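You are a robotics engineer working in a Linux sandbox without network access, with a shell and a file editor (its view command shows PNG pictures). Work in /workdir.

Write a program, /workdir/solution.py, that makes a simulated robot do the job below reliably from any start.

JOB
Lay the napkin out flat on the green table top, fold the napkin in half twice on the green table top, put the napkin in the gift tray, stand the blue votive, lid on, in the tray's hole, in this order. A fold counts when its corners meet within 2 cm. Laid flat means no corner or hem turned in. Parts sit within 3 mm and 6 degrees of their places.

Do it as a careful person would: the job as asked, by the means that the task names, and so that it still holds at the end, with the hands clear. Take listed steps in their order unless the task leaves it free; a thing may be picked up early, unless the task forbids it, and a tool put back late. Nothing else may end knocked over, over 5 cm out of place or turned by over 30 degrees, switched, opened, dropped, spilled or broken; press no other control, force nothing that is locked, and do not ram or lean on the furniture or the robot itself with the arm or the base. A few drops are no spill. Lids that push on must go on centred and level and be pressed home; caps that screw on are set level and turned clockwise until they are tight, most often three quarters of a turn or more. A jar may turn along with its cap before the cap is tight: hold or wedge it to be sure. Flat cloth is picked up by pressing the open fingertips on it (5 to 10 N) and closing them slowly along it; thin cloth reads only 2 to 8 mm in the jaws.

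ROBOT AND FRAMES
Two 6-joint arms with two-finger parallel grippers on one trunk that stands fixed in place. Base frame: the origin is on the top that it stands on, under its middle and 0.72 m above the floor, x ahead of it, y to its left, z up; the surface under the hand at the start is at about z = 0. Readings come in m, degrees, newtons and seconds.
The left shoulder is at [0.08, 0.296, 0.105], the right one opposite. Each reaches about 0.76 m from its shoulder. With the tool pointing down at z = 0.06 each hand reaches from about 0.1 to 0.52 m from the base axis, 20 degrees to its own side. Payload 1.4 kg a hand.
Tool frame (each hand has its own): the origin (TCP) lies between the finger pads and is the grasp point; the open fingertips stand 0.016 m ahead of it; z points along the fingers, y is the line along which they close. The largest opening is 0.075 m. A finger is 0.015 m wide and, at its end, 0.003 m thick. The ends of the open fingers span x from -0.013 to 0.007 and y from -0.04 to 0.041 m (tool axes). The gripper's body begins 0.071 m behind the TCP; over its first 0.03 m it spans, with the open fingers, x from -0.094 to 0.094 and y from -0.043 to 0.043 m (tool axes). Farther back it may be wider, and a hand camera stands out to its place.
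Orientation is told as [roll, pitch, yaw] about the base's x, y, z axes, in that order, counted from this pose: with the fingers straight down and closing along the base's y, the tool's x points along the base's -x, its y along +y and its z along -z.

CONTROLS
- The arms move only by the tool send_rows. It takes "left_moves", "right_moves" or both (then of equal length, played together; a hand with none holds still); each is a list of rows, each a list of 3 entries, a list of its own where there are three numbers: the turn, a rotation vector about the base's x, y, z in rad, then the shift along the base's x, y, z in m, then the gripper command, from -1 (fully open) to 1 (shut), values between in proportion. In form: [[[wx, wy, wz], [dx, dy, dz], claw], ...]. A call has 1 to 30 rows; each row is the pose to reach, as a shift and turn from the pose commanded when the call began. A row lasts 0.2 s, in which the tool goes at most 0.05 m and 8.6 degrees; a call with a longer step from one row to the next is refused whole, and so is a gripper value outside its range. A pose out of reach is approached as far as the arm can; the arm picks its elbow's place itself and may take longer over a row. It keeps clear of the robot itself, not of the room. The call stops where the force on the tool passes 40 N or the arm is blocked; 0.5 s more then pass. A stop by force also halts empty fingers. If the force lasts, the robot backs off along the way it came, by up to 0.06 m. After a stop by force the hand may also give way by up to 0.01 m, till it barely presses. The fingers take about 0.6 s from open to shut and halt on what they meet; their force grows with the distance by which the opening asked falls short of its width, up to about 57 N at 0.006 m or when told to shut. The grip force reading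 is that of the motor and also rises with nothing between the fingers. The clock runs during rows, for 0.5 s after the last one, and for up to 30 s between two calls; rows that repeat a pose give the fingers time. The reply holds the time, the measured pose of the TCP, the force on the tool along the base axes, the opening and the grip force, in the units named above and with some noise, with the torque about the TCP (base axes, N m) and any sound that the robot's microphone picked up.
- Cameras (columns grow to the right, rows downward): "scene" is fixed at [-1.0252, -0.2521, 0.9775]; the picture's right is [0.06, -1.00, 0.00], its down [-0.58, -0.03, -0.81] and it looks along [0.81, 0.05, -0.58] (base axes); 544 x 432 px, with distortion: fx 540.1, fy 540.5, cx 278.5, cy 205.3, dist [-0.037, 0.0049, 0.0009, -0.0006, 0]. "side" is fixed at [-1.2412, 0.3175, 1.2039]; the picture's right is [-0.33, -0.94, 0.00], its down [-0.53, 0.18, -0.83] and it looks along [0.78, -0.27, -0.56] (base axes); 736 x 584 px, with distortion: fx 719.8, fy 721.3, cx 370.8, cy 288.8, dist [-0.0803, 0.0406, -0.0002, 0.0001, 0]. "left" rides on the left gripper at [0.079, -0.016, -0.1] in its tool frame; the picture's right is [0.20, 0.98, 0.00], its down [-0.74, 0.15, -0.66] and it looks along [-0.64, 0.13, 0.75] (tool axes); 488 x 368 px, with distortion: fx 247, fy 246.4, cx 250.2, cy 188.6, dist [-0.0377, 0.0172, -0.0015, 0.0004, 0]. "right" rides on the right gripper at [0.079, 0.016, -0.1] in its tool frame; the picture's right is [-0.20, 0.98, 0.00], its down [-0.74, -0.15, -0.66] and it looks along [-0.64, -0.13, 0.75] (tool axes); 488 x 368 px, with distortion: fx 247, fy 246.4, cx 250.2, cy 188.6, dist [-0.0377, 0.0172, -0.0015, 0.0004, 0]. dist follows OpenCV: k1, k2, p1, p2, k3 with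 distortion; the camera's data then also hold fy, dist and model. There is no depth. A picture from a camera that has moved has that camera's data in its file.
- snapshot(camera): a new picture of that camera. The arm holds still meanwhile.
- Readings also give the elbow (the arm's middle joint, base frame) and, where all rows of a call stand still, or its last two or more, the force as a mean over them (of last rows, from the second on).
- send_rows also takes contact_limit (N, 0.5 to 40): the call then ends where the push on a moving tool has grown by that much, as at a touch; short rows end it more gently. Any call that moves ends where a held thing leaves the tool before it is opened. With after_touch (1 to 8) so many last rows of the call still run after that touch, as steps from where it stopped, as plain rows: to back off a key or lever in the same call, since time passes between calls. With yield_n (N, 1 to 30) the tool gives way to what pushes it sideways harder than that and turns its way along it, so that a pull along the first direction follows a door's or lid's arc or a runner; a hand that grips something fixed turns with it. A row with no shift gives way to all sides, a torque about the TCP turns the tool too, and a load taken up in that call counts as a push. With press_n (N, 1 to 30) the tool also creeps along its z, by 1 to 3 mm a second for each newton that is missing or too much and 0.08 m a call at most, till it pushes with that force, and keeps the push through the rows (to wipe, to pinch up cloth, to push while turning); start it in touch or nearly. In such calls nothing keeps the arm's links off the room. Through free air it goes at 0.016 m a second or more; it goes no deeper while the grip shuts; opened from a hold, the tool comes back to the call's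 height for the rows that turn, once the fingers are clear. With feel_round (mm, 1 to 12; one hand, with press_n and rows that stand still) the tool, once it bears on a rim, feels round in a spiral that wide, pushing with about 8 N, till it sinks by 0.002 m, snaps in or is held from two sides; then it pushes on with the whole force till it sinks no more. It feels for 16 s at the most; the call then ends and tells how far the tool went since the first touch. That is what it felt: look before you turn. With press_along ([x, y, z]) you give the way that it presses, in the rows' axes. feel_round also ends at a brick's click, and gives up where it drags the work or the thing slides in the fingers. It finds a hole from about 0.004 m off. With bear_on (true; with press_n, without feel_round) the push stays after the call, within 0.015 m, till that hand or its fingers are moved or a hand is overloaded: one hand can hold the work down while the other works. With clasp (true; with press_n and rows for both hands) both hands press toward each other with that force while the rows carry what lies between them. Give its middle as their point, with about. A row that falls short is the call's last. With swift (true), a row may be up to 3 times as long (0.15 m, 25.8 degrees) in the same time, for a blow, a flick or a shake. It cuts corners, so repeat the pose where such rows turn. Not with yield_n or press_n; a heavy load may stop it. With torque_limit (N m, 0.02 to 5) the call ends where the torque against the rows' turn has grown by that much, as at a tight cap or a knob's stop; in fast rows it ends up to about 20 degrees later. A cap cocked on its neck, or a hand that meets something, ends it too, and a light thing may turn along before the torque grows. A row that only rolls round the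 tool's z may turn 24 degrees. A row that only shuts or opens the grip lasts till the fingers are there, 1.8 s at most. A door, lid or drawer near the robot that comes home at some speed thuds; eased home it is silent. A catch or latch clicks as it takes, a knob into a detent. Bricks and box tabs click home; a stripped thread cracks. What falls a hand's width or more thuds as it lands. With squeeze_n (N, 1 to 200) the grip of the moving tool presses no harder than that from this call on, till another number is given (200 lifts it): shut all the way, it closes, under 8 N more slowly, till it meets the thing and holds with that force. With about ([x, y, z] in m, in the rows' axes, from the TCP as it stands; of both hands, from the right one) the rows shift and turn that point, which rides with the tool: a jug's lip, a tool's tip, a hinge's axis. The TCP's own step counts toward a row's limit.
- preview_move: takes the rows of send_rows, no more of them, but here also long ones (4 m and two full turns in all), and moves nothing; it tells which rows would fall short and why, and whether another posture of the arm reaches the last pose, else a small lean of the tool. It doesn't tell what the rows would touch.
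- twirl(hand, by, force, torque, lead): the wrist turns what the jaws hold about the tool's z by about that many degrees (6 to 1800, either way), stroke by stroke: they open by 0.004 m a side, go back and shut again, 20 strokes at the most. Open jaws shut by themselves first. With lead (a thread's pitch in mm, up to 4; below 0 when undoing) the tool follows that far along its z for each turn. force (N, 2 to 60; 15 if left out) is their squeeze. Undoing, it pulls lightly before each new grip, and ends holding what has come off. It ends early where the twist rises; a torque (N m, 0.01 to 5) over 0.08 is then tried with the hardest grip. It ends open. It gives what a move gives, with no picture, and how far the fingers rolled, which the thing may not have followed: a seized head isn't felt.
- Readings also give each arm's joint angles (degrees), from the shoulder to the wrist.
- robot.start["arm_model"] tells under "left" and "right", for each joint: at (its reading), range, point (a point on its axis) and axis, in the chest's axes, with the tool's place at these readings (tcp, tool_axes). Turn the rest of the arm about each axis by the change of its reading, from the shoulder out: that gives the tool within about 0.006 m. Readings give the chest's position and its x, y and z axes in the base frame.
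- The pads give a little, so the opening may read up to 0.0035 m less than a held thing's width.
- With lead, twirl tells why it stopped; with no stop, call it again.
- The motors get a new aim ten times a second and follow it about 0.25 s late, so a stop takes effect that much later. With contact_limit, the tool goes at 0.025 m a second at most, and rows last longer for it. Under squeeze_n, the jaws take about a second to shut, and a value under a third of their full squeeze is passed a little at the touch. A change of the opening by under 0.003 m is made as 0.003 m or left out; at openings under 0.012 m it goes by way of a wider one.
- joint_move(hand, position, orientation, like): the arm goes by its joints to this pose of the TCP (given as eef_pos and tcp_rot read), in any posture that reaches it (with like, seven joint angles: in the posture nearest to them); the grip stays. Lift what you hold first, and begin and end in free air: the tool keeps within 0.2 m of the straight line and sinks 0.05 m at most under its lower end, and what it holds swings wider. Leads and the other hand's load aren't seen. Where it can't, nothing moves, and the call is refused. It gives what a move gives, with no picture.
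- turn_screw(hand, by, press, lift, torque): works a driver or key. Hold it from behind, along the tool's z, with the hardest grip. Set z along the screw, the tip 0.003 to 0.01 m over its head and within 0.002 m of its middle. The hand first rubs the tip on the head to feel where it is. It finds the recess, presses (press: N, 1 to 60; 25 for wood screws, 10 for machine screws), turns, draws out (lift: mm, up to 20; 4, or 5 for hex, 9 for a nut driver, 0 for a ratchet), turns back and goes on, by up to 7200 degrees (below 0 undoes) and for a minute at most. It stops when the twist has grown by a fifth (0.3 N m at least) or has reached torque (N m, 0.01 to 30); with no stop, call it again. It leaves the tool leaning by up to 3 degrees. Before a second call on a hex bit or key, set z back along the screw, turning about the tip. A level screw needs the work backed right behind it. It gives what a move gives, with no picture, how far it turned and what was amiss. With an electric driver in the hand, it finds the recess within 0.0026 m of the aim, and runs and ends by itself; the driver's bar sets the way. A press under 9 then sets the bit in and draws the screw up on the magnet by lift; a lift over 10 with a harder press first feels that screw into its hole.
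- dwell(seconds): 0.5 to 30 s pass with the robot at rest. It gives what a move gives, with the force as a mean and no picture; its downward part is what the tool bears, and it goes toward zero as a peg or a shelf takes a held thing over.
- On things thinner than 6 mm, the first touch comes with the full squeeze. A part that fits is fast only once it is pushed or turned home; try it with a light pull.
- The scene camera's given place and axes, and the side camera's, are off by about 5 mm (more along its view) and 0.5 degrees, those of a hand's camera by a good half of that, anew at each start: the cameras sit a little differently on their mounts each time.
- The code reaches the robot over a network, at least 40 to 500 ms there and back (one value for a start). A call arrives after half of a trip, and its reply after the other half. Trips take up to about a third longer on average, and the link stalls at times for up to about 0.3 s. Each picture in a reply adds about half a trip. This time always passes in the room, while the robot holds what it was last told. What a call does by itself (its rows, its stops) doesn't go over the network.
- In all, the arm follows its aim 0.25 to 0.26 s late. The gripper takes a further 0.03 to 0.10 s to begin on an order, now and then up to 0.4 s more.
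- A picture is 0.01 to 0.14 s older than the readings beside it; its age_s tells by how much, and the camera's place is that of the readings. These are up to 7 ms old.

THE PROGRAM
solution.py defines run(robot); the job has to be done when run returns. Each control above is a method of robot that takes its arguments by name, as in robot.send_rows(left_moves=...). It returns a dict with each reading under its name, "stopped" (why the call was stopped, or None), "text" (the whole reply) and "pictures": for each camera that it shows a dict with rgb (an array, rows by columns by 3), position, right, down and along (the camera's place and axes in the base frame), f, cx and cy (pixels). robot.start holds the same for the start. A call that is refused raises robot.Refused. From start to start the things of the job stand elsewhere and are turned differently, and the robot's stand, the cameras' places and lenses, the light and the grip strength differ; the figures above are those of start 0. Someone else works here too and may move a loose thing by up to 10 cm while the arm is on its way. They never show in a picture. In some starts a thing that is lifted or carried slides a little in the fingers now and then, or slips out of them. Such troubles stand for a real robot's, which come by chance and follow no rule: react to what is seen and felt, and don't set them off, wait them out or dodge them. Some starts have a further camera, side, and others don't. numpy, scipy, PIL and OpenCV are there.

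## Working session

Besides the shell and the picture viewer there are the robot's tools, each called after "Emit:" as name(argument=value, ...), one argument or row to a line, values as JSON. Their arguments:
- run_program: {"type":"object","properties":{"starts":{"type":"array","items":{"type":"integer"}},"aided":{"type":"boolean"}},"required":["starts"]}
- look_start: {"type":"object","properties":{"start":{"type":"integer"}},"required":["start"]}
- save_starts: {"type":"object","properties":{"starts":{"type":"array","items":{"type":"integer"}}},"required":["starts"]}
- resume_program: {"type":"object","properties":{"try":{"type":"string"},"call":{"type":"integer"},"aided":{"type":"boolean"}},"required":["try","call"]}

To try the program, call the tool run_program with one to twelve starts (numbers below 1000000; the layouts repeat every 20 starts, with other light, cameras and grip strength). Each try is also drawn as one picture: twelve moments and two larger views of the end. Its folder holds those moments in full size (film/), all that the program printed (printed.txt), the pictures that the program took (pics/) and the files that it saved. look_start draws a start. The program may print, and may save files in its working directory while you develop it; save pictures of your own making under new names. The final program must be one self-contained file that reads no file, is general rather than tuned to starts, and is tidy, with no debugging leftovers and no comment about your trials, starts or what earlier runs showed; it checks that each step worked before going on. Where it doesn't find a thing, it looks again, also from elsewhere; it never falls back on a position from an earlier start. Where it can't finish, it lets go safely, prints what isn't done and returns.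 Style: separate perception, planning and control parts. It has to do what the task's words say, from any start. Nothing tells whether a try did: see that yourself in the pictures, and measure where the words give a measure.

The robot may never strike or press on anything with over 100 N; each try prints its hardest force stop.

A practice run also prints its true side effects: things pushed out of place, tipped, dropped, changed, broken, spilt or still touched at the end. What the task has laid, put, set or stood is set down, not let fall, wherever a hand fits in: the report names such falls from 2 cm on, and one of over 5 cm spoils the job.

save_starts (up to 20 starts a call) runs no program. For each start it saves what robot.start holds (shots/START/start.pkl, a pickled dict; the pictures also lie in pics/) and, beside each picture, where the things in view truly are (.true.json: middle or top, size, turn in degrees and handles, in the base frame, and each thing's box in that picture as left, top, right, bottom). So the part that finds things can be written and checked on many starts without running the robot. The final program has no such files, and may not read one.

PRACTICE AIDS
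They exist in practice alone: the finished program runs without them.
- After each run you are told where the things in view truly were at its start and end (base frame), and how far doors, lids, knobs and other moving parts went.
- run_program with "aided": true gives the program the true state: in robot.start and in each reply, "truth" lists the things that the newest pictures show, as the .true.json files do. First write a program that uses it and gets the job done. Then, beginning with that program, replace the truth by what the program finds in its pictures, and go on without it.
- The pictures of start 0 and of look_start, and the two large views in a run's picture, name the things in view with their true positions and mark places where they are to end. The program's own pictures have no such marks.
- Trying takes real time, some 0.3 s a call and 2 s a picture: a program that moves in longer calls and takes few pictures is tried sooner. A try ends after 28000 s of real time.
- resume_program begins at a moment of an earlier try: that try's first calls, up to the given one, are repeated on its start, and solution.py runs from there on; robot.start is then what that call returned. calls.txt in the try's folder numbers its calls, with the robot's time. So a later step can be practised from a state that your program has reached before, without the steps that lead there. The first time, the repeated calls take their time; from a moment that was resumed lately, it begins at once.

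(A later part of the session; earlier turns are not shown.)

```bash
cd /workdir && ls && wc -l src/* lib/* && cat solution.py
```

```text
data
lib
pics
runs
shots
solution.py
src
start0
view
     71 src/a_head.py
    245 src/b_kin.py
    175 src/c_motion.py
     82 src/d_camera.py
     46 src/e_viewplan.py
    106 src/f_colour.py
    122 src/g_calib.py
     58 src/h_eyes.py
    176 src/i_cloth.py
    101 src/j_grip.py
     88 src/k_flatplan.py
    144 src/m_hands.py
     51 src/p_job.py
      0 lib/__pycache__
     28 lib/cam.py
     22 lib/cview.py
     38 lib/dev.py
     22 lib/draw.py
     56 lib/exp.py
     40 lib/fake.py
      7 lib/hs.py
      9 lib/last.py
     51 lib/posefit.py
     78 lib/rob.py
     17 lib/show.py
     19 lib/sv.py
     11 lib/tv.py
     56 lib/x.py
   1919 totalwc: lib/__pycache__: Is a directory
```

```bash
cd /workdir && cat solution.py; cat lib/x.py lib/exp.py lib/dev.py
```

```text
import sys; sys.path.insert(0,'/workdir/lib')
from x import *
def run(robot):
    J=setup(robot,'013_start4');m,e,H=J.motion,J.eyes,J.hands;e.tag='close'
    P=np.array(e.nap()['own_corners'])
    def thru(*st,**o):return m.go({h:[s[h] for s in st] for h in HANDS},**o)
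    for variant,ydeg in (('A',0),('B',-115),('C',-135)):
        near={L:P[1,:2],Rr:P[0,:2]};d=unit(near[L]-near[Rr]);yaw0=bearing([d[1],-d[0]]);Y={h:SIGN[h]*R(ydeg) for h in HANDS}
        holds={h:Hold(near[h],yaw0-SIGN[h]*np.pi/4,0,.009) for h in HANDS};goal={h:Hold([.06,SIGN[h]*.156],-SIGN[h]*np.pi/4,0,.009) for h in HANDS}
        starts={h:holds[h].open_place(yaw0+Y[h]) for h in HANDS};ends={h:holds[h].shut_place(yaw0+Y[h]) for h in HANDS}
        pinch2(J,starts,ends,{h:tool_axes(yaw0+Y[h]) for h in HANDS})
        gap=np.linalg.norm(ends[L]-ends[Rr]);x1=goal[L].shut_place(Y[L])[0];z1=.312-(x1-.06)+.018
        def at(x,z,g=None,vert=False):
            out={}
            for h in HANDS:
                p=np.array([x,SIGN[h]*(g or gap)/2,z]);out[h]=Move(p,tool_axes(Y[h]) if vert else m.arms[h].easy_axes(p,Y[h]))
            return out
        thru(at(x1+.02,.05),at(.2,.22),at(.24,z1+.01),speed=.22)
        r=thru(at(.24,z1+.01,gap+.03),contact_limit=3);say(m,L,'stretch');say(m,Rr,str(r)[:20]);g0=gap;gap=m.tip(L)[0][1]-m.tip(Rr)[0][1]-.004;log('gap',g0,gap)
        tail=[at(x1+.019,.03),at(x1+.002,.016,vert=True),at(x1,.008,vert=True)]
        if variant=='A':
            thru(at(.38,z1),speed=.2,rest=3);shot(J,'hang',L)
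            thru(at(.35,z1-.03),*tail,speed=.2)
        elif variant=='B':
            thru(at(.378,z1),at(.34,z1-.033),*tail,speed=.228)
        else:
            m.ROW_SHIFT,m.ROW_TURN=.14,R(24)
            thru(at(.378,z1),at(.378,z1),at(.22,.14),*tail,speed=.6,swift=True)
            m.ROW_SHIFT,m.ROW_TURN=.046,R(8.2)
        shot(J,'laid',L)
        press(J,{h:[Move(m.aim(h)[0]-at_height(goal[h].gather(Y[h]),0)*s*50/36,opening=.05*s) for s in(.4,.7,1)] for h in HANDS},3)
        P=both_views(J,variant)
"""helpers for single experiments"""
from exp import *
def nap(e,cam='scene'):
    e.picture(cam);T=e.nap();P=np.array(T['own_corners']);log('TRUTH',e.tag,e.motion.reply['clock'],T['lies_open'],(1000*P).round().astype(int).tolist());return P
def drag(J,strokes,force=3,yaws=None):
    m,H=J.motion,J.hands
    for h,(a,b) in strokes.items():
        p=at_height(a,.05);arm=m.arms[h];ax=arm.easy_axes(p,arm.facing(p) if yaws is None else yaws[h])
        q,_=arm.follow(p+UP*.04,ax,arm.reach(p,ax[None])[0][0],m.balls(OTHER[h]));m.travel({h:q},0.0,floor=.06)
    m.go({h:Move(at_height(a,.014)) for h,(a,b) in strokes.items()},speed=.12)
    H.touch_down({h:a for h,(a,b) in strokes.items()})
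    H.press({h:[Move(at_height(b,m.aim(h)[0][2]))] for h,(a,b) in strokes.items()},force)
    for h in strokes:say(m,h,'dragged')
    m.go({h:Move(m.aim(h)[0]+UP*.06) for h in strokes},speed=.12)
def view(J,tag,h,c,r):
    J.eyes.tag=tag;J.eyes.look({h:disc_points(c,r)});T=J.eyes.nap();P=np.array(T['own_corners']);log('TRUTH',tag,J.motion.reply['clock'],T['lies_open'],(1000*P).round().astype(int).tolist());return P
def grip_at(J,h,hold,yaw):
    g=Grips(J.motion.arms[h],hold,np.array([yaw]),None);return g.q[0]
def corner_hold(P,i,margin=.01):
    inw=unit(unit(P[(i+1)%4]-P[i])+unit(P[(i-1)%4]-P[i]));return Hold(P[i],bearing(inw),0,margin)
def shot(J,tag,*hs):
    J.eyes.tag=tag
    for h in hs:J.eyes.picture(h)
    T=J.eyes.nap();P=np.array(T['own_corners']);log('TRUTH',tag,J.motion.reply['clock'],T['lies_open'],(1000*P).round().astype(int).tolist());J.eyes.tag='close';return P
def post(J,h,p,ax):
    q,ok=J.motion.arms[h].reach(at_height(p,.004),ax[None]);assert ok[0],(h,p);return q[0]
def iron(J,h,corner,inw,yaw,depth=.05,force=3):
    m,H=J.motion,J.hands;a=corner+depth*heading(inw);ax=tool_axes(yaw);q=post(J,h,a,ax)
    above,_=m.arms[h].follow(at_height(a,.08),ax,q,m.balls(OTHER[h]));m.travel({h:above},0.0,floor=.07)
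    m.go({h:Move(at_height(a,.012),ax)},speed=.12);H.touch_down({h:a});z=m.aim(h)[0][2]
    H.press({h:[Move(at_height(a-s*.0375*heading(inw),z),opening=.075*s) for s in(.33,.66,1)]},force);say(m,h,'ironed')
    m.go({h:Move(m.aim(h)[0]+UP*.08)},speed=.15)
def mid_pinch(J,pts,axs,opening=.036,force=6):
    m,H=J.motion,J.hands
    for h in pts:
        q=post(J,h,pts[h],axs[h]);above,miss=m.arms[h].follow(at_height(pts[h],.08),axs[h],q,m.balls(OTHER[h]));m.travel({h:above},opening,floor=.07)
    m.go({h:Move(at_height(pts[h],.014),axs[h]) for h in pts},speed=.12)
    for h in pts:H.touch_down({h:pts[h]})
    H.press({h:[Move(opening=opening/2),Move(opening=0)] for h in pts},force)
    for h in pts:say(m,h,'pinched')

def both_views(J,tag,c=(.215,0),r=.16):
    J.eyes.tag=tag;J.eyes.look({h:np.array([[c[0]+a*r,c[1]+SIGN[h]*b*r,0] for a,b in[(-1,0),(-1,.5),(-1,1),(-.5,1),(0,1),(.5,1),(1,1),(1,.5),(1,0),(0,.3)]]) for h in HANDS})
    T=J.eyes.nap();P=np.array(T['own_corners']);log('TRUTH',tag,J.motion.reply['clock'],T['lies_open'],(1000*P).round().astype(int).tolist(),(1000*np.linalg.norm(P-np.roll(P,1,0),axis=1)).round());J.eyes.tag='close';return P
def press(J,moves,force,settle=5):
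    m=J.motion;paths,_=m.plan(moves,least_rows=3)
    return m.play({h:[(m.aimed_joints(h),m.opening[h])]*settle+p for h,p in paths.items()},rest=1,press_n=force,press_along=[0,0,-1])
def pinch2(J,starts,ends,axs,opening=.036,force=6):
    m=J.motion;qs={}
    for h in starts:
        qs[h],_=m.arms[h].follow(at_height(starts[h],.07),axs[h],post(J,h,starts[h],axs[h]),None)
    m.travel(qs,opening,floor=.06)
    m.go({h:[Move(tip_over(starts[h],.02,axs[h]),axs[h]),Move(tip_over(starts[h],.006,axs[h]))] for h in starts},speed=.12,least_rows=2)
    for h in starts:say(m,h,'down')
    press(J,{h:[Move(m.aim(h)[0]+at_height(ends[h]-starts[h],0)*s,opening=opening*(1-s)) for s in(.5,1)] for h in starts},force)
    for h in starts:say(m,h,'pinched')
"""development wrappers: logging of every step"""
from dev import *
import dev
L,Rr=HANDS
class Spy:
    def __init__(s,rb): s.rb=rb;s.start=rb.start;s.Refused=rb.Refused
    def __getattr__(s,k):
        f=getattr(s.rb,k)
        def g(**o):
            r=f(**o)
            st=r.get('stopped');short=[l for l in r.get('text','').split('\n') if 'short' in l or 'keep' in l or 'sound' in l.lower()]
            if (st and 'contact_limit' not in o) or short: log('   !',k,r.get('clock'),(st or '')[:160],[x[:200] for x in short])
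            return r
        return g
def wrapm(obj,name,after,before=None):
    f=getattr(obj,name)
    def g(*a,**k):
        if before:before(*a,**k)
        r=f(*a,**k);after(r,*a,**k);return r
    setattr(obj,name,g)
def setup(robot,resume=None):
    st=robot.start;m=Motion(Spy(robot),MODEL)
    if st['clock']>0:
        K=pickle.load(open(f'/workdir/runs/{resume}/calib.pkl','rb'))
        for h in HANDS:
            o=m.reply[h+'_opening'];m.opening[h]=0 if o<.012 else o
        e=DevEyes.__new__(DevEyes);e.motion=m;e.shots=[];e.tag='';e.truth=st.get('truth');e.tints,room,e.calibration=K
        e.cameras=e.calibration.cameras;e.room=Room(room.table_back,[a.chain.foot for a in m.arms.values()])
        for h,a in e.calibration.arms.items():m.arms[h].offset,m.arms[h].base,m.arms[h].room=a.offset,a.base,e.room
        e.calibration.arms=m.arms
    else: e=DevEyes(m,st)
    J=Job(m,e);H=J.hands;n=[0];clock=lambda:m.reply['clock']
    def pre(*a,**k): e.tag=f's{n[0]}';n[0]+=1
    def sv(M,*a,**k):
        pickle.dump((e.tints,e.room,e.calibration),open('calib.pkl','wb'));T=e.nap();cs=M.corners();out=[]
        for c in cs:
            t=None
            if T:
                P=np.array(T['own_corners']);G=c.eye+(P-c.eye)*((c.eye[2]-.001)/(c.eye[2]-P[:,2:]));d=np.linalg.norm(G[:,:2]-c.point,axis=1)
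                if d.min()<.012:t=int(d.argmin())
            if c.score>.2 or t is not None:out.append(f"{c.score:.2f}{'W' if c.hem else 'O'}{c.hemmed_side}:{t}")
        box,fill=M.rectangle() if M.area>.004 else (np.zeros((4,2)),0)
        log('SURVEY',e.tag,clock(),'views',len(M.views),'area %.2f fill %.2f'%(M.area/.09,fill),np.linalg.norm(box[1:3]-box[:2],axis=1),T and T['lies_open'],*out);e.tag='close'
    wrapm(J,'survey',sv,pre)
    wrapm(H,'look_again',lambda r,h,hold:log('   close',h,r and (1000*(r.point-hold.point)).round(1),r and r.corner and round(r.corner.score,2)))
    wrapm(H,'touch_down',lambda r,P:log('   touch',{h:(1000*m.tip(h)[0][2]).round(1).item() for h in P}))
    def pl(r,h,hold,q):
        ax=m.arms[h].tip(q)[1];log('  pinch',h,clock(),hold.point,'lean %.0f rel %.0f'%(np.degrees(np.arcsin(ax[2,0])),np.degrees(wrap(yaw_of(ax)+np.pi/2-hold.inward,np.pi))),'tip',m.tip(h)[0],m.reply[h+'_opening'],'OK' if r else 'FAIL')
    wrapm(H,'pinch',pl)
    wrapm(H,'spread',lambda r,s:log(' spread done',r,clock()),lambda s:log('SPREAD promise %.2f width %.3f-%.3f edge %.2f cost %.2f'%(s.promise,s.width,s.widest,s.edge,s.carry.cost)))
    wrapm(H,'streak',lambda r,*a:log(' streak done',r,clock()),lambda h,hold,q:log('STREAK',h,round(hold.corner.score,2)))
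    def gl(r,goals,*a,**k):
        if r and 'contact_limit' not in k:log('   go:',r[:60],{h:m.aim(h)[0] for h in goals})
        if k.get('contact_limit')==6:log('   stretch',bool(r),m.tip(L)[0]-m.tip(Rr)[0],m.reply['left_force'],m.reply['right_force'])
    wrapm(m,'go',gl);wrapm(m,'travel',lambda r,h,*a,**k:r and log('   travel:',h,r[:60]))
    return J
import pickle, glob, numpy as np, builtins, time, copy
for f in sorted(glob.glob('/workdir/src/[a-y]_*.py')): exec(compile(open(f).read(),f,'exec'))
np.set_printoptions(precision=3,suppress=True,linewidth=170)
S0=pickle.load(open('/workdir/shots/0/start.pkl','rb'));MODEL=S0['arm_model']
R=np.radians
def log(*a,**k):
    with open('log.txt','a') as f: builtins.print(*a,file=f,**k)
def slim(r): return {k:v for k,v in r.items() if k not in('pictures','text','arm_model','truth')}
class DevEyes(Eyes):
    """saves every prepared view"""
    def __init__(s,m,start): s.shots=[];s.tag='start';s.truth=start.get('truth');super().__init__(m,start)
    def picture(s,c):
        r=s.motion.robot.snapshot(camera=c);s.truth=r.get('truth');return s._prepare(c,r['pictures'][c])
    def _prepare(s,c,p):
        v=super()._prepare(c,p)
        rec=dict(cam=c,tag=s.tag,pic=p,truth=s.truth,state=slim(s.motion.reply),place=v.place,axes=v.axes,free=np.packbits(v.free),tint=v.colours.tint)
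        with open('shots.pkl','ab') as f: pickle.dump(rec,f)
        v.index=len(s.shots);s.shots.append(1);return v
    def nap(s):
        for t in s.truth or []:
            if t['name']=='napkin':return t
def load_shots(run):
    out=[]
    with open(f'/workdir/runs/{run}/shots.pkl','rb') as f:
        while True:
            try: out.append(pickle.load(f))
            except EOFError: break
    return out[0] if isinstance(out[0],list) else out
def view_of(s):
    v=View(s['pic'])
    if 'place' in s:
        v.place,v.axes=s['place'],s['axes'];v.free=np.unpackbits(s['free'])[:v.free.size].reshape(v.free.shape)>0
    v.colours=Colours(v,s.get('tint'));return v
def truth_of(s,name='napkin'):
    for t in s['truth'] or []:
        if t['name']==name:return t
def say(m,h,tag=''):
    L=m.reply;log(tag,h,L['clock'],'aim',m.aim(h)[0],'tip',m.tip(h)[0],'F',L[h+'_force'],'open',L[h+'_opening'],L[h+'_gripper_force'],(L['stopped'] or '')[:70])
```

```bash
cd /workdir && cat src/a_head.py src/b_kin.py src/c_motion.py
```

```text
import itertools

import cv2
import numpy as np
from scipy import ndimage
from scipy.optimize import least_squares
from scipy.spatial.distance import cdist
from scipy.spatial.transform import Rotation

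HANDS = ("left", "right")
OTHER = {"left": "right", "right": "left"}
SIGN = {"left": 1, "right": -1}
JOINTS = [0, 1, 3, 4, 5, 6]        # the readings list one more joint, which is fixed
TOOL_DOWN = np.diag([-1.0, 1.0, -1.0])
UP = np.array([0.0, 0.0, 1.0])
TIP = np.array([-0.002, 0.0, 0.016])   # middle of the fingertips, tool frame
FINGER_WIDTH = 0.015
FULL_OPENING = 0.075


class Unfinished(Exception):
    """A step of the job could not be done."""


def turn(vector):
    return Rotation.from_rotvec(vector).as_matrix()


def turn_vector(matrix):
    return Rotation.from_matrix(matrix).as_rotvec()


def unit(v):
    v = np.asarray(v, float)
    return v / (np.linalg.norm(v) + 1e-12)


def heading(angle):
    return np.array([np.cos(angle), np.sin(angle)])


def bearing(v):
    return float(np.arctan2(v[1], v[0]))


def wrap(angle, period=2 * np.pi):
    return (angle + period / 2) % period - period / 2


def at_height(xy, z):
    return np.array([xy[0], xy[1], z], float)


def tool_axes(yaw, lean=(0.0, 0.0)):
    """Fingers down, turned by yaw, then leant so that they point toward `lean` (its length in rad)."""
    return turn([lean[1], -lean[0], 0.0]) @ turn(UP * yaw) @ TOOL_DOWN


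def yaw_of(axes):
    """The yaw of the tool once its lean is taken out."""
    tilt = unit(np.cross(-UP, axes[:, 2])) * np.arccos(np.clip(-axes[2, 2], -1, 1))
    return bearing(-(turn(-tilt) @ axes)[:, 0])


def claw_for(opening):
    return float(np.clip(1.0 - 2.0 * opening / FULL_OPENING, -1.0, 1.0))


def tip_over(xy, z, axes):
    """Where the middle of the fingertips is when their lowest part is above `xy` at height z."""
    return at_height(xy, z) + axes[:, 0] * np.clip(axes[2, 0] / 0.2, -1, 1) * FINGER_WIDTH / 2
class Chain:
    """Kinematics of one arm, and the balls that stand for its links. Joint angles may be stacks."""

    # centre (tool frame) and radius: fingers, their rails, the gripper's body and the camera
    HAND_BALLS = np.array([
        [0.002, 0.024, -0.022, 0.022], [0.002, -0.024, -0.022, 0.022],
        [-0.020, 0.050, -0.055, 0.025], [-0.020, -0.050, -0.055, 0.025],
        [-0.075, 0.045, -0.068, 0.020], [-0.075, -0.045, -0.068, 0.020],
        [-0.044, 0.000, -0.095, 0.048], [0.083, 0.0, -0.106, 0.028], [0.035, 0.0, -0.112, 0.018]])

    def __init__(self, model, chest):
        self.rest = np.radians(np.array(model["at"])[JOINTS])
        limits = np.radians(np.array(model["range"])[JOINTS])
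        self.low, self.high = limits[:, 0], limits[:, 1]
        self.points = np.array(model["point"])[JOINTS] + chest
        axes = np.array(model["axis"])[JOINTS]
        self.axes = axes / np.linalg.norm(axes, axis=1, keepdims=True)
        self.skew = np.array([np.cross(np.eye(3), a) for a in self.axes])
        self.skew2 = self.skew @ self.skew
        self.tcp = np.array(model["tcp"]) + chest
        u, _, vt = np.linalg.svd(np.array(model["tool_axes"]).T)
        self.tool = u @ vt
        self.foot = self.points[0][:2]
        self.sense = np.sign(self.axes[0, 2])        # the two arms count their turns in opposite ways
        shoulder, elbow, wrist, motor, roll = self.points[1:]
        outward = unit(self.axes[4] * (self.axes[4] @ (motor - roll)))
        balls = [(shoulder + (elbow - shoulder) * s, 0.04, 1) for s in (0.2, 0.45, 0.7)]
        balls += [(elbow, 0.055, 1)] + [(elbow + (wrist - elbow) * s, 0.045, 2) for s in (0.35, 0.7)]
        balls += [(wrist, 0.042, 2), (motor + 0.02 * outward, 0.046, 3), (roll, 0.04, 4)]
        balls += [(self.tcp + self.tool @ b[:3], b[3], 5) for b in self.HAND_BALLS]
        self.ball_centre, self.ball_radius, self.ball_link = (np.array(column) for column in zip(*balls))
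        self.ball_finger = np.isin(np.arange(len(balls)), len(balls) - len(self.HAND_BALLS) + np.arange(2))

    def frames(self, q):
        """The turn and shift of each link from where it is at the model's readings."""
        change = (q - self.rest)[..., None, None]
        spins = np.eye(3) + np.sin(change) * self.skew + (1 - np.cos(change)) * self.skew2
        slides = self.points[:, :, None] - spins @ self.points[:, :, None]
        turns, shifts = spins.copy(), slides.copy()
        for i in range(1, 6):
            shifts[..., i, :, :] = shifts[..., i - 1, :, :] + turns[..., i - 1, :, :] @ slides[..., i, :, :]
            turns[..., i, :, :] = turns[..., i - 1, :, :] @ spins[..., i, :, :]
        return turns, shifts[..., 0]

    def pose(self, q):
        turns, shifts = self.frames(q)
        return turns[..., 5, :, :] @ self.tcp + shifts[..., 5, :], turns[..., 5, :, :] @ self.tool

    def state(self, q, base=0.0):
        """TCP, tool axes, a point and the direction of each joint's axis, and the balls' centres."""
        turns, shifts = self.frames(q)
        shifts = shifts + base
        points = (turns @ self.points[:, :, None])[..., 0] + shifts
        axes = (turns @ self.axes[:, :, None])[..., 0]
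        balls = (turns[..., self.ball_link, :, :] @ self.ball_centre[:, :, None])[..., 0] + shifts[..., self.ball_link, :]
        hand = turns[..., 5, :, :]
        return hand @ self.tcp + shifts[..., 5, :], hand @ self.tool, points, axes, balls


class Room:
    """What the links must keep off: the table, the wall with its sill, the mast and the arms' feet."""

    SILL_DEPTH, WALL_GAP = 0.058, 0.012
    MAST_FOOT_RADIUS = 0.05

    def __init__(self, table_back, feet):
        self.table_back = table_back
        posts = [([0.0, 0.0, 0.03], [-0.17, 0.0, 0.56], 0.03), (np.zeros(3), UP * 0.04, self.MAST_FOOT_RADIUS)]
        posts += [(at_height(f, 0.0), at_height(f, 0.11), 0.06) for f in feet]
        self.roots, self.tops, self.radii = (np.array(column, float) for column in zip(*posts))
        self.margins = np.r_[0.003, 0.008, [0.022] * len(posts)]

    def gaps(self, centres):
        """Room left between each centre and each obstacle, and the direction that leads away from it."""
        span, offset = self.tops - self.roots, centres[..., None, :] - self.roots
        offset = offset - span * np.clip(np.sum(offset * span, -1) / np.sum(span * span, -1), 0, 1)[..., None]
        length = np.linalg.norm(offset, axis=-1)
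        rise = np.clip((centres[..., 2] - 0.075) / 0.07, 0, 1)        # under the sill there is room up to the wall
        depth = self.WALL_GAP + (self.SILL_DEPTH - self.WALL_GAP) * rise * rise * (3 - 2 * rise)
        slope = (self.SILL_DEPTH - self.WALL_GAP) * 6 * rise * (1 - rise) / 0.07
        planes = np.stack([centres[..., 2], self.table_back - depth - centres[..., 0]], -1)
        normals = np.stack([np.broadcast_to(UP, centres.shape), [-1.0, 0.0, 0.0] - slope[..., None] * UP], -2)
        return (np.concatenate([planes, length - self.radii], -1) - self.margins,
                np.concatenate([normals, offset / length[..., None]], -2))


class Arm:
    """One arm in true joint angles: the motors' readings plus the calibrated offsets."""

    LIMIT_MARGIN = np.radians(2.0)
    OWN_MARGIN, NEIGHBOUR_MARGIN = 0.022, 0.008

    def __init__(self, model, chest):
        self.chain = Chain(model, chest)
        self.offset, self.base = np.zeros(6), np.zeros(3)
        self.room = None

    def limits(self):
        """The joints' ranges, less the postures that are stretched out or folded back."""
        low = np.maximum(self.chain.low + self.LIMIT_MARGIN, np.radians([-180, -42, 32, -180, 15, -180]))
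        high = np.minimum(self.chain.high - self.LIMIT_MARGIN, np.radians([180, 180, 165, 180, 165, 180]))
        return low + self.offset, high + self.offset

    def read_pose(self, q):
        return self.chain.pose(q - self.offset)

    def tip(self, q):
        position, axes = self.chain.pose(q)
        return position + self.base + axes @ TIP, axes

    def balls(self, q):
        return self.chain.state(q, self.base)[4]

    def facing(self, xy):
        """The yaw at which the hand faces away from its own foot."""
        return bearing(np.asarray(xy[:2]) - self.chain.foot)

    def easy_axes(self, point, yaw):
        """Tool axes at that yaw, leant away from the foot as far as the wrist needs at that place."""
        outward, outreach = heading(self.facing(point)), np.linalg.norm(point[:2] - self.chain.foot)
        lean = outward * np.clip(2.6 * (point[2] - 0.14) + 2.4 * max(outreach - 0.36, 0.0), 0.0, 1.3)
        lean[0] = max(lean[0], min(5.0 * (point[0] - self.room.table_back + 0.21), 1.0))
        return tool_axes(yaw, lean)

    def guess(self, point):
        return np.r_[self.chain.sense * self.facing(point), np.radians([15.0, 95.0, 70.0, 90.0, 0.0])]

    def _gaps(self, balls, neighbour):
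        """For the balls from the forearm on: room left to each obstacle, and the way out."""
        chain = self.chain
        moving, upper = chain.ball_link >= 2, chain.ball_link == 1
        centres, radii = balls[..., moving, :], chain.ball_radius[moving, None]
        gaps, away = self.room.gaps(centres)
        gaps[..., chain.ball_finger[moving], 0] = 1.0        # the fingers may touch the table
        own_reach = np.where(chain.ball_link[moving, None] == 5, chain.ball_radius[upper] + self.OWN_MARGIN, -1.0)
        obstacles = [(balls[..., None, upper, :], own_reach)]
        if neighbour is not None:
            obstacles.append((neighbour[..., None, :, :], chain.ball_radius + self.NEIGHBOUR_MARGIN))
        for others, reach in obstacles:
            apart = centres[..., None, :] - others
            length = np.linalg.norm(apart, axis=-1)
            gaps = np.concatenate([gaps, length - reach], -1)
            away = np.concatenate([away, apart / length[..., None]], -2)
        return gaps - radii, away

    def clearance(self, q, neighbour):
        """The least room that each posture leaves; `neighbour` holds the other arm's balls."""
        _, _, points, _, balls = self.chain.state(q, self.base)
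        facing = self.chain.sense * q[..., 0]
        outreach = (points[..., 5, :2] - self.chain.foot) * np.stack([np.cos(facing), np.sin(facing)], -1)
        return np.minimum(self._gaps(balls, neighbour)[0].min((-1, -2)), outreach.sum(-1) - 0.06)

    def room_beside(self, q, neighbour):
        """The room between this arm's links and the other arm's balls."""
        apart = np.linalg.norm(self.balls(q)[..., None, :] - neighbour[..., None, :, :], axis=-1)
        return (apart - self.chain.ball_radius[:, None] - self.chain.ball_radius).min((-1, -2))

    def reach(self, point, axes):
        """Joint angles for a stack of tool axes with the fingertips at `point` (one, or a stack), and which of them do it."""
        low, high = self.limits()
        q = np.tile(self.guess(np.reshape(point, (-1, 3)).mean(0)), (len(axes), 1))
        q[:, 5] = wrap(q[0, 0] - self.chain.sense * np.arctan2(-axes[:, 0, 1], axes[:, 1, 1]))
        for _ in range(14):
            q = np.clip(q, low, high)
            position, tool, points, spins, _ = self.chain.state(q, self.base)
            tip = position + tool @ TIP
            error = np.c_[point - tip, 0.2 * turn_vector(axes @ np.swapaxes(tool, 1, 2))]
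            slopes = np.concatenate([np.cross(spins, tip[:, None] - points), 0.2 * spins], -1)
            step = np.linalg.solve(slopes @ np.swapaxes(slopes, 1, 2) + 1e-5 * np.eye(6), slopes @ error[..., None])[..., 0]
            q = q + step * np.minimum(1.0, 0.5 / (np.abs(step).max(1, keepdims=True) + 1e-12))
        return np.clip(q, low, high), np.linalg.norm(error, axis=1) < 0.001

    def follow(self, point, wanted, q, neighbour, stiff=1.0):
        """Joint angles near q that put the fingertips at `point`, with the tool as near to `wanted` as
        limits and obstacles allow. Returns them with the miss in metres."""
        chain, (low, high) = self.chain, self.limits()
        moving, weight = np.nonzero(chain.ball_link >= 2)[0], 0.006 * stiff

        def linearise(q):
            position, axes, points, spins, balls = chain.state(q, self.base)
            tip = position + axes @ TIP
            gaps, away = self._gaps(balls, neighbour)
            near = np.nonzero(gaps < 0.03)
            ball = moving[near[0]]
            pushes = np.sum(np.cross(spins, balls[ball, None] - points) * away[near][:, None], -1)
            pushes *= np.arange(6) <= chain.ball_link[ball, None]
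            error = np.r_[point - tip, weight * turn_vector(wanted @ axes.T)]
            slopes = np.vstack([np.cross(spins, tip - points).T, weight * spins.T])
            gaps = np.r_[0.5 * gaps[near], 3 * (q - low), 3 * (high - q)]
            pushes = np.vstack([0.5 * pushes, 3 * np.eye(6), -3 * np.eye(6)])
            return error @ error + np.sum(np.minimum(gaps, 0) ** 2), error, slopes, gaps, pushes

        damping, state = 2e-6, linearise(q)
        for _ in range(40):
            cost, error, slopes, gaps, pushes = state
            active = gaps < 0
            for _ in range(6):
                J = np.vstack([slopes, pushes[active]])
                step = np.linalg.solve(J.T @ J + damping * np.eye(6), J.T @ np.r_[error, -gaps[active]])
                before, active = active, gaps + pushes @ step < 0
                if np.array_equal(before, active):
                    break
            size = np.abs(step).max()
            step *= min(1.0, 0.15 / (size + 1e-12))
            trial = linearise(q + step)
            if trial[0] < cost:
                q, state, damping = q + step, trial, max(damping / 3, 2e-6)
            else:
                damping *= 8
            if size < 5e-4:
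                break
        return q, float(np.linalg.norm(state[1][:3]) - 2 * min(state[3].min(), 0.0))

    def route(self, start, goal, neighbour, floor):
        """Postures through which straight moves of the joints lead to `goal`, clear of everything and
        with the fingers above `floor`; None if none are found."""
        def room(q):
            tip, axes = self.tip(q)
            return np.minimum(self.clearance(q, neighbour), tip[..., 2] - 0.04 * np.abs(axes[..., 2, 1]) - floor)

        def clear(a, b, samples):
            share = np.linspace(0, 1, samples + 2)[1:-1, None, None]
            allowed = np.minimum(room(a), 0) * (1 - share[..., 0]) + np.minimum(room(b), 0) * share[..., 0] - 0.003
            return np.all(room(a + (b - a) * share) > allowed, axis=0)

        def length(a, b):
            return np.linalg.norm((b - a) * [1.3, 1.0, 1.0, 0.8, 0.8, 0.6], axis=-1)

        if clear(start[None], goal[None], 30)[0]:
            return [goal]
        random = np.random.default_rng(0)
        for spread in (0.25, 0.45, 0.8):
            vias = start + (goal - start) * random.uniform(0, 1, (400, 1)) + random.normal(0, spread, (400, 6))
            vias = np.clip(vias, *self.limits())
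            vias = vias[room(vias) > 0.005]
            vias = vias[np.argsort(length(start, vias) + length(vias, goal))][:150]
            if not len(vias):
                continue
            first, last = vias[clear(start[None], vias, 12)], vias[clear(vias, goal[None], 12)]
            pairs = sorted(((a, b) for a in first[:15] for b in last[:15]),
                           key=lambda p: length(start, p[0]) + length(*p) + length(p[1], goal))
            for a, b in pairs[:60]:
                if clear(np.array([start, a, b]), np.array([a, b, goal]), 30).all():
                    return [a, b, goal]
        return None
class Move:
    """A goal for one hand: fingertip place, tool axes and opening; what is left out stays."""

    def __init__(self, point=None, axes=None, opening=None):
        self.point = None if point is None else np.asarray(point, float)
        self.axes, self.opening = axes, opening


class Motion:
    """Turns goals into rows, sends them and keeps track of what is commanded."""

    ROW_SHIFT, ROW_TURN, CALL_ROWS = 0.046, np.radians(8.2), 30

    def __init__(self, robot, model):
        self.robot = robot
        self.reply = robot.start
        chest = np.array(robot.start["chest position"])
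        self.arms = {h: Arm(model[h], chest) for h in HANDS}
        self.commanded = {h: self.read_joints(h) for h in HANDS}
        self.opening = {h: FULL_OPENING for h in HANDS}

    def reading(self, hand, name):
        return np.array(self.reply[f"{hand}_{name}"], float)

    def read_joints(self, hand):
        """The joint readings, refined by the TCP's reading, which has the finer steps."""
        chain = self.arms[hand].chain
        q = np.radians(self.reading(hand, "joint angles")[JOINTS])
        position, _, points, spins, _ = chain.state(q)
        J = np.cross(spins, position - points).T
        return q + J.T @ np.linalg.solve(J @ J.T + 0.005 * np.eye(3), self.reading(hand, "eef_pos") - position)

    def joints(self, hand):
        return self.read_joints(hand) + self.arms[hand].offset

    def aimed_joints(self, hand):
        return self.commanded[hand] + self.arms[hand].offset

    def tip(self, hand):
        return self.arms[hand].tip(self.joints(hand))

    def aim(self, hand):
        return self.arms[hand].tip(self.aimed_joints(hand))

    def balls(self, hand):
        return self.arms[hand].balls(self.aimed_joints(hand))

    def plan(self, goals, speed=0.18, least_rows=1, start=None):
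        """Rows (true joint angles, opening) for each hand along straight legs through its goals,
        and the worst miss on the way."""
        goals = {h: g if isinstance(g, list) else [g] for h, g in goals.items()}
        latest = {h: self.aimed_joints(h) for h in HANDS} | (start or {})
        paths = {h: [(latest[h], self.opening[h])] for h in goals}
        wanted = {h: self.arms[h].tip(latest[h]) for h in goals}
        worst = 0.0
        for leg in range(max(len(g) for g in goals.values())):
            legs, count = {}, least_rows
            for hand, moves in goals.items():
                move = moves[leg] if leg < len(moves) else Move()
                point, axes = wanted[hand]
                end = (point if move.point is None else move.point, axes if move.axes is None else move.axes)
                axes_at, angle = self._swing(self.arms[hand], point, axes, *end)
                opening = paths[hand][-1][1]
                legs[hand] = (point, end[0], axes_at, opening, opening if move.opening is None else move.opening)
                count = max(count, np.linalg.norm(end[0] - point) / (0.2 * speed), 1.05 * angle / self.ROW_TURN)
                wanted[hand] = end
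            count = int(np.ceil(count - 1e-6))
            for share in np.arange(1, count + 1) / count:
                row = {}
                for hand, (a, b, axes_at, open_a, open_b) in legs.items():
                    neighbour = self.arms[OTHER[hand]].balls(latest[OTHER[hand]])
                    latest[hand], miss = self.arms[hand].follow(a + (b - a) * share, axes_at(share), latest[hand], neighbour)
                    row[hand] = (latest[hand], open_a + (open_b - open_a) * share)
                    worst = max(worst, miss)
                self._append(paths, row)
        return {h: p[1:] for h, p in paths.items()}, worst

    @staticmethod
    def _swing(arm, start, start_axes, end, end_axes):
        """The tool's axes along a leg, turning the way that the wrist's roll allows, and the angle."""
        def split(point, axes):
            tilt = unit(np.cross(-UP, axes[:, 2])) * np.arccos(np.clip(-axes[2, 2], -1, 1))
            facing = arm.facing(point)
            return tilt, facing + wrap(yaw_of(axes) - facing)
        (tilt_a, yaw_a), (tilt_b, yaw_b) = split(start, start_axes), split(end, end_axes)

        def axes_at(share):
            return turn(tilt_a + (tilt_b - tilt_a) * share) @ tool_axes(yaw_a + (yaw_b - yaw_a) * share)
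        return axes_at, float(np.hypot(np.linalg.norm(tilt_b - tilt_a), yaw_b - yaw_a))

    def _append(self, paths, row):
        """Adds a row, in as many parts as the limits on one step ask for."""
        for parts in range(1, 200):
            shares = np.linspace(0, 1, parts + 1)
            steps = {h: np.array([paths[h][-1][0] + (q - paths[h][-1][0]) * s for s in shares]) for h, (q, _) in row.items()}
            poses = [self.arms[h].read_pose(steps[h]) for h in row]
            if all(np.linalg.norm(np.diff(p, axis=0), axis=1).max() <= self.ROW_SHIFT
                   and np.linalg.norm(turn_vector(r[1:] @ np.swapaxes(r[:-1], 1, 2)), axis=1).max() <= self.ROW_TURN
                   for p, r in poses):
                break
        for hand, (_, opening) in row.items():
            before = paths[hand][-1][1]
            paths[hand] += list(zip(steps[hand][1:], before + (opening - before) * shares[1:]))

    def play(self, paths, rest=0, **options):
        """Sends the rows; returns why they were stopped, or None."""
        paths = {h: p + [p[-1]] * rest for h, p in paths.items()}
        for first in range(0, len(next(iter(paths.values()))), self.CALL_ROWS):
            rows, part = {}, {h: p[first:first + self.CALL_ROWS] for h, p in paths.items()}
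            for hand, path in part.items():
                arm = self.arms[hand]
                p0, r0 = arm.chain.pose(self.commanded[hand])
                poses = [(*arm.read_pose(q), opening) for q, opening in path]
                rows[f"{hand}_moves"] = [[turn_vector(r @ r0.T).tolist(), (p - p0).tolist(), claw_for(opening)]
                                         for p, r, opening in poses]
            self.reply = self.robot.send_rows(**rows, **options)
            stopped = self.reply["stopped"]
            for hand, path in part.items():
                self.commanded[hand] = path[-1][0] - self.arms[hand].offset
                self.opening[hand] = path[-1][1]
                if "press_n" not in options and not stopped and self._astray(hand):
                    stopped = "fell short"
            if stopped or "press_n" in options:
                self.commanded.update({h: self.read_joints(h) for h in part})
            if stopped:
                return stopped
        return None

    def _astray(self, hand):
        (point, axes), (aim, aim_axes) = self.tip(hand), self.aim(hand)
        return np.linalg.norm(point - aim) > 0.018 or np.linalg.norm(turn_vector(axes @ aim_axes.T)) > 0.1

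    def go(self, goals, speed=0.18, least_rows=1, **options):
        """Moves the fingertips along straight legs."""
        paths, miss = self.plan(goals, speed, least_rows)
        return "out of reach" if miss > 0.015 else self.play(paths, **options)

    def travel(self, postures, opening=None, floor=0.085):
        """Moves hands through free air to postures, rising first if they are low; both at once where that is safe."""
        low = {h: Move(at_height(self.aim(h)[0], floor + 0.01)) for h in postures if self.aim(h)[0][2] < floor}
        rises = self.plan(low, speed=0.22)[0] if low else {}
        latest = {h: rises[h][-1][0] if h in rises else self.aimed_joints(h) for h in HANDS}
        for order in (list(postures), list(postures)[::-1]):
            paths = self._in_turn(order, dict(latest), postures, opening, floor)
            if paths:
                break
        else:
            return "no way"
        if len(paths) == 2:
            (first, lead), (second, follow) = paths.items()
            for delay in range(0, len(lead) + 2, 2):
                paths = self._padded({first: lead, second: follow[:1] * delay + follow})
                q, others = (np.array([row[0] for row in paths[h]]) for h in (first, second))
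                if self.arms[first].room_beside(q, self.arms[second].balls(others))[1:-1].min(initial=1.0) > 0.012:
                    break
        count = len(next(iter(rises.values()), []))
        return self.play({h: rises.get(h, path[:1] * count) + path[1:] for h, path in paths.items()}, rest=1)

    def _in_turn(self, order, latest, postures, opening, floor):
        """The rows by which the hands reach their postures one after the other; None if there is no way."""
        paths = {h: [(latest[h], self.opening[h])] for h in order}
        for hand in order:
            neighbour = self.arms[OTHER[hand]].balls(latest[OTHER[hand]])
            route = self.arms[hand].route(latest[hand], postures[hand], neighbour, floor)
            if route is None:
                return None
            for via in route:
                self._append(paths, {hand: (via, self.opening[hand] if opening is None else opening)})
            latest[hand] = postures[hand]
        return paths

    @staticmethod
    def _padded(paths):
        count = max(len(path) for path in paths.values())
        return {h: path + path[-1:] * (count - len(path)) for h, path in paths.items()}
```

Emit:
resume_program(
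  try="014_start4",
  call=97,
  aided=true,
)

```text
start 4: the program crashed; ended at 306 s after 25 calls; force stops 0; side effects: none; picture: runs/020_start4/film.png
truly, at the start (base frame, m): napkin middle [0.128, -0.039, 0.018], its own corners [[0.075, 0.053, 0.001], [0.171, 0.023, 0.004], [0.099, -0.104, 0.029], [0.119, 0.004, 0.044]], 22% lying open; green table top top [0.199, -0.32, 0.0], turned 90.0 degrees; gift tray top [0.21, -0.707, 0.005], turned 90.0 degrees; votive candle middle [0.012, -0.444, 0.027], turned 179.0 degrees; votive lid middle [0.015, -0.761, 0.015], turned 158.0 degrees; gift tray middle [0.21, -0.67, 0.014], turned -90.0 degrees; door lever middle [0.472, 0.561, 0.301], turned to -0.0 degrees (shut 0.0, open 40.0)
truly, at the end (base frame, m): napkin middle [0.266, 0.115, 0.01], its own corners [[0.348, 0.183, 0.002], [0.075, 0.12, 0.001], [0.28, 0.219, 0.004], [0.327, -0.014, 0.004]], 45% lying open; green table top top [0.199, -0.32, 0.0], turned 90.0 degrees; gift tray top [0.21, -0.707, 0.005], turned 90.0 degrees; votive candle middle [0.012, -0.444, 0.027], turned 179.0 degrees; votive lid middle [0.015, -0.761, 0.015], turned 158.0 degrees
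truly, parts that move: door lever turns from 0 (shut) to 40 (open) degrees: -0 at the start, -0 to -0 on the way, -0 at the end
Traceback (most recent call last):
  File "solution.py", line 11, in run
    pinch2(J,starts,ends,{h:tool_axes(yaw0+Y[h]) for h in HANDS})
    ~~~~~~^^^^^^^^^^^^^^^^^^^^^^^^^^^^^^^^^^^^^^^^^^^^^^^^^^^^^^^
  File "/workdir/lib/x.py", line 51, in pinch2
    qs[h],_=m.arms[h].follow(at_height(starts[h],.07),axs[h],post(J,h,starts[h],axs[h]),None)
                                                             ~~~~^^^^^^^^^^^^^^^^^^^^^^
  File "/workdir/lib/x.py", line 26, in post
    q,ok=J.motion.arms[h].reach(at_height(p,.004),ax[None]);assert ok[0],(h,p);return q[0]
                                                                   ~~^^^
AssertionError: ('right', array([0.322, 0.199]))
```

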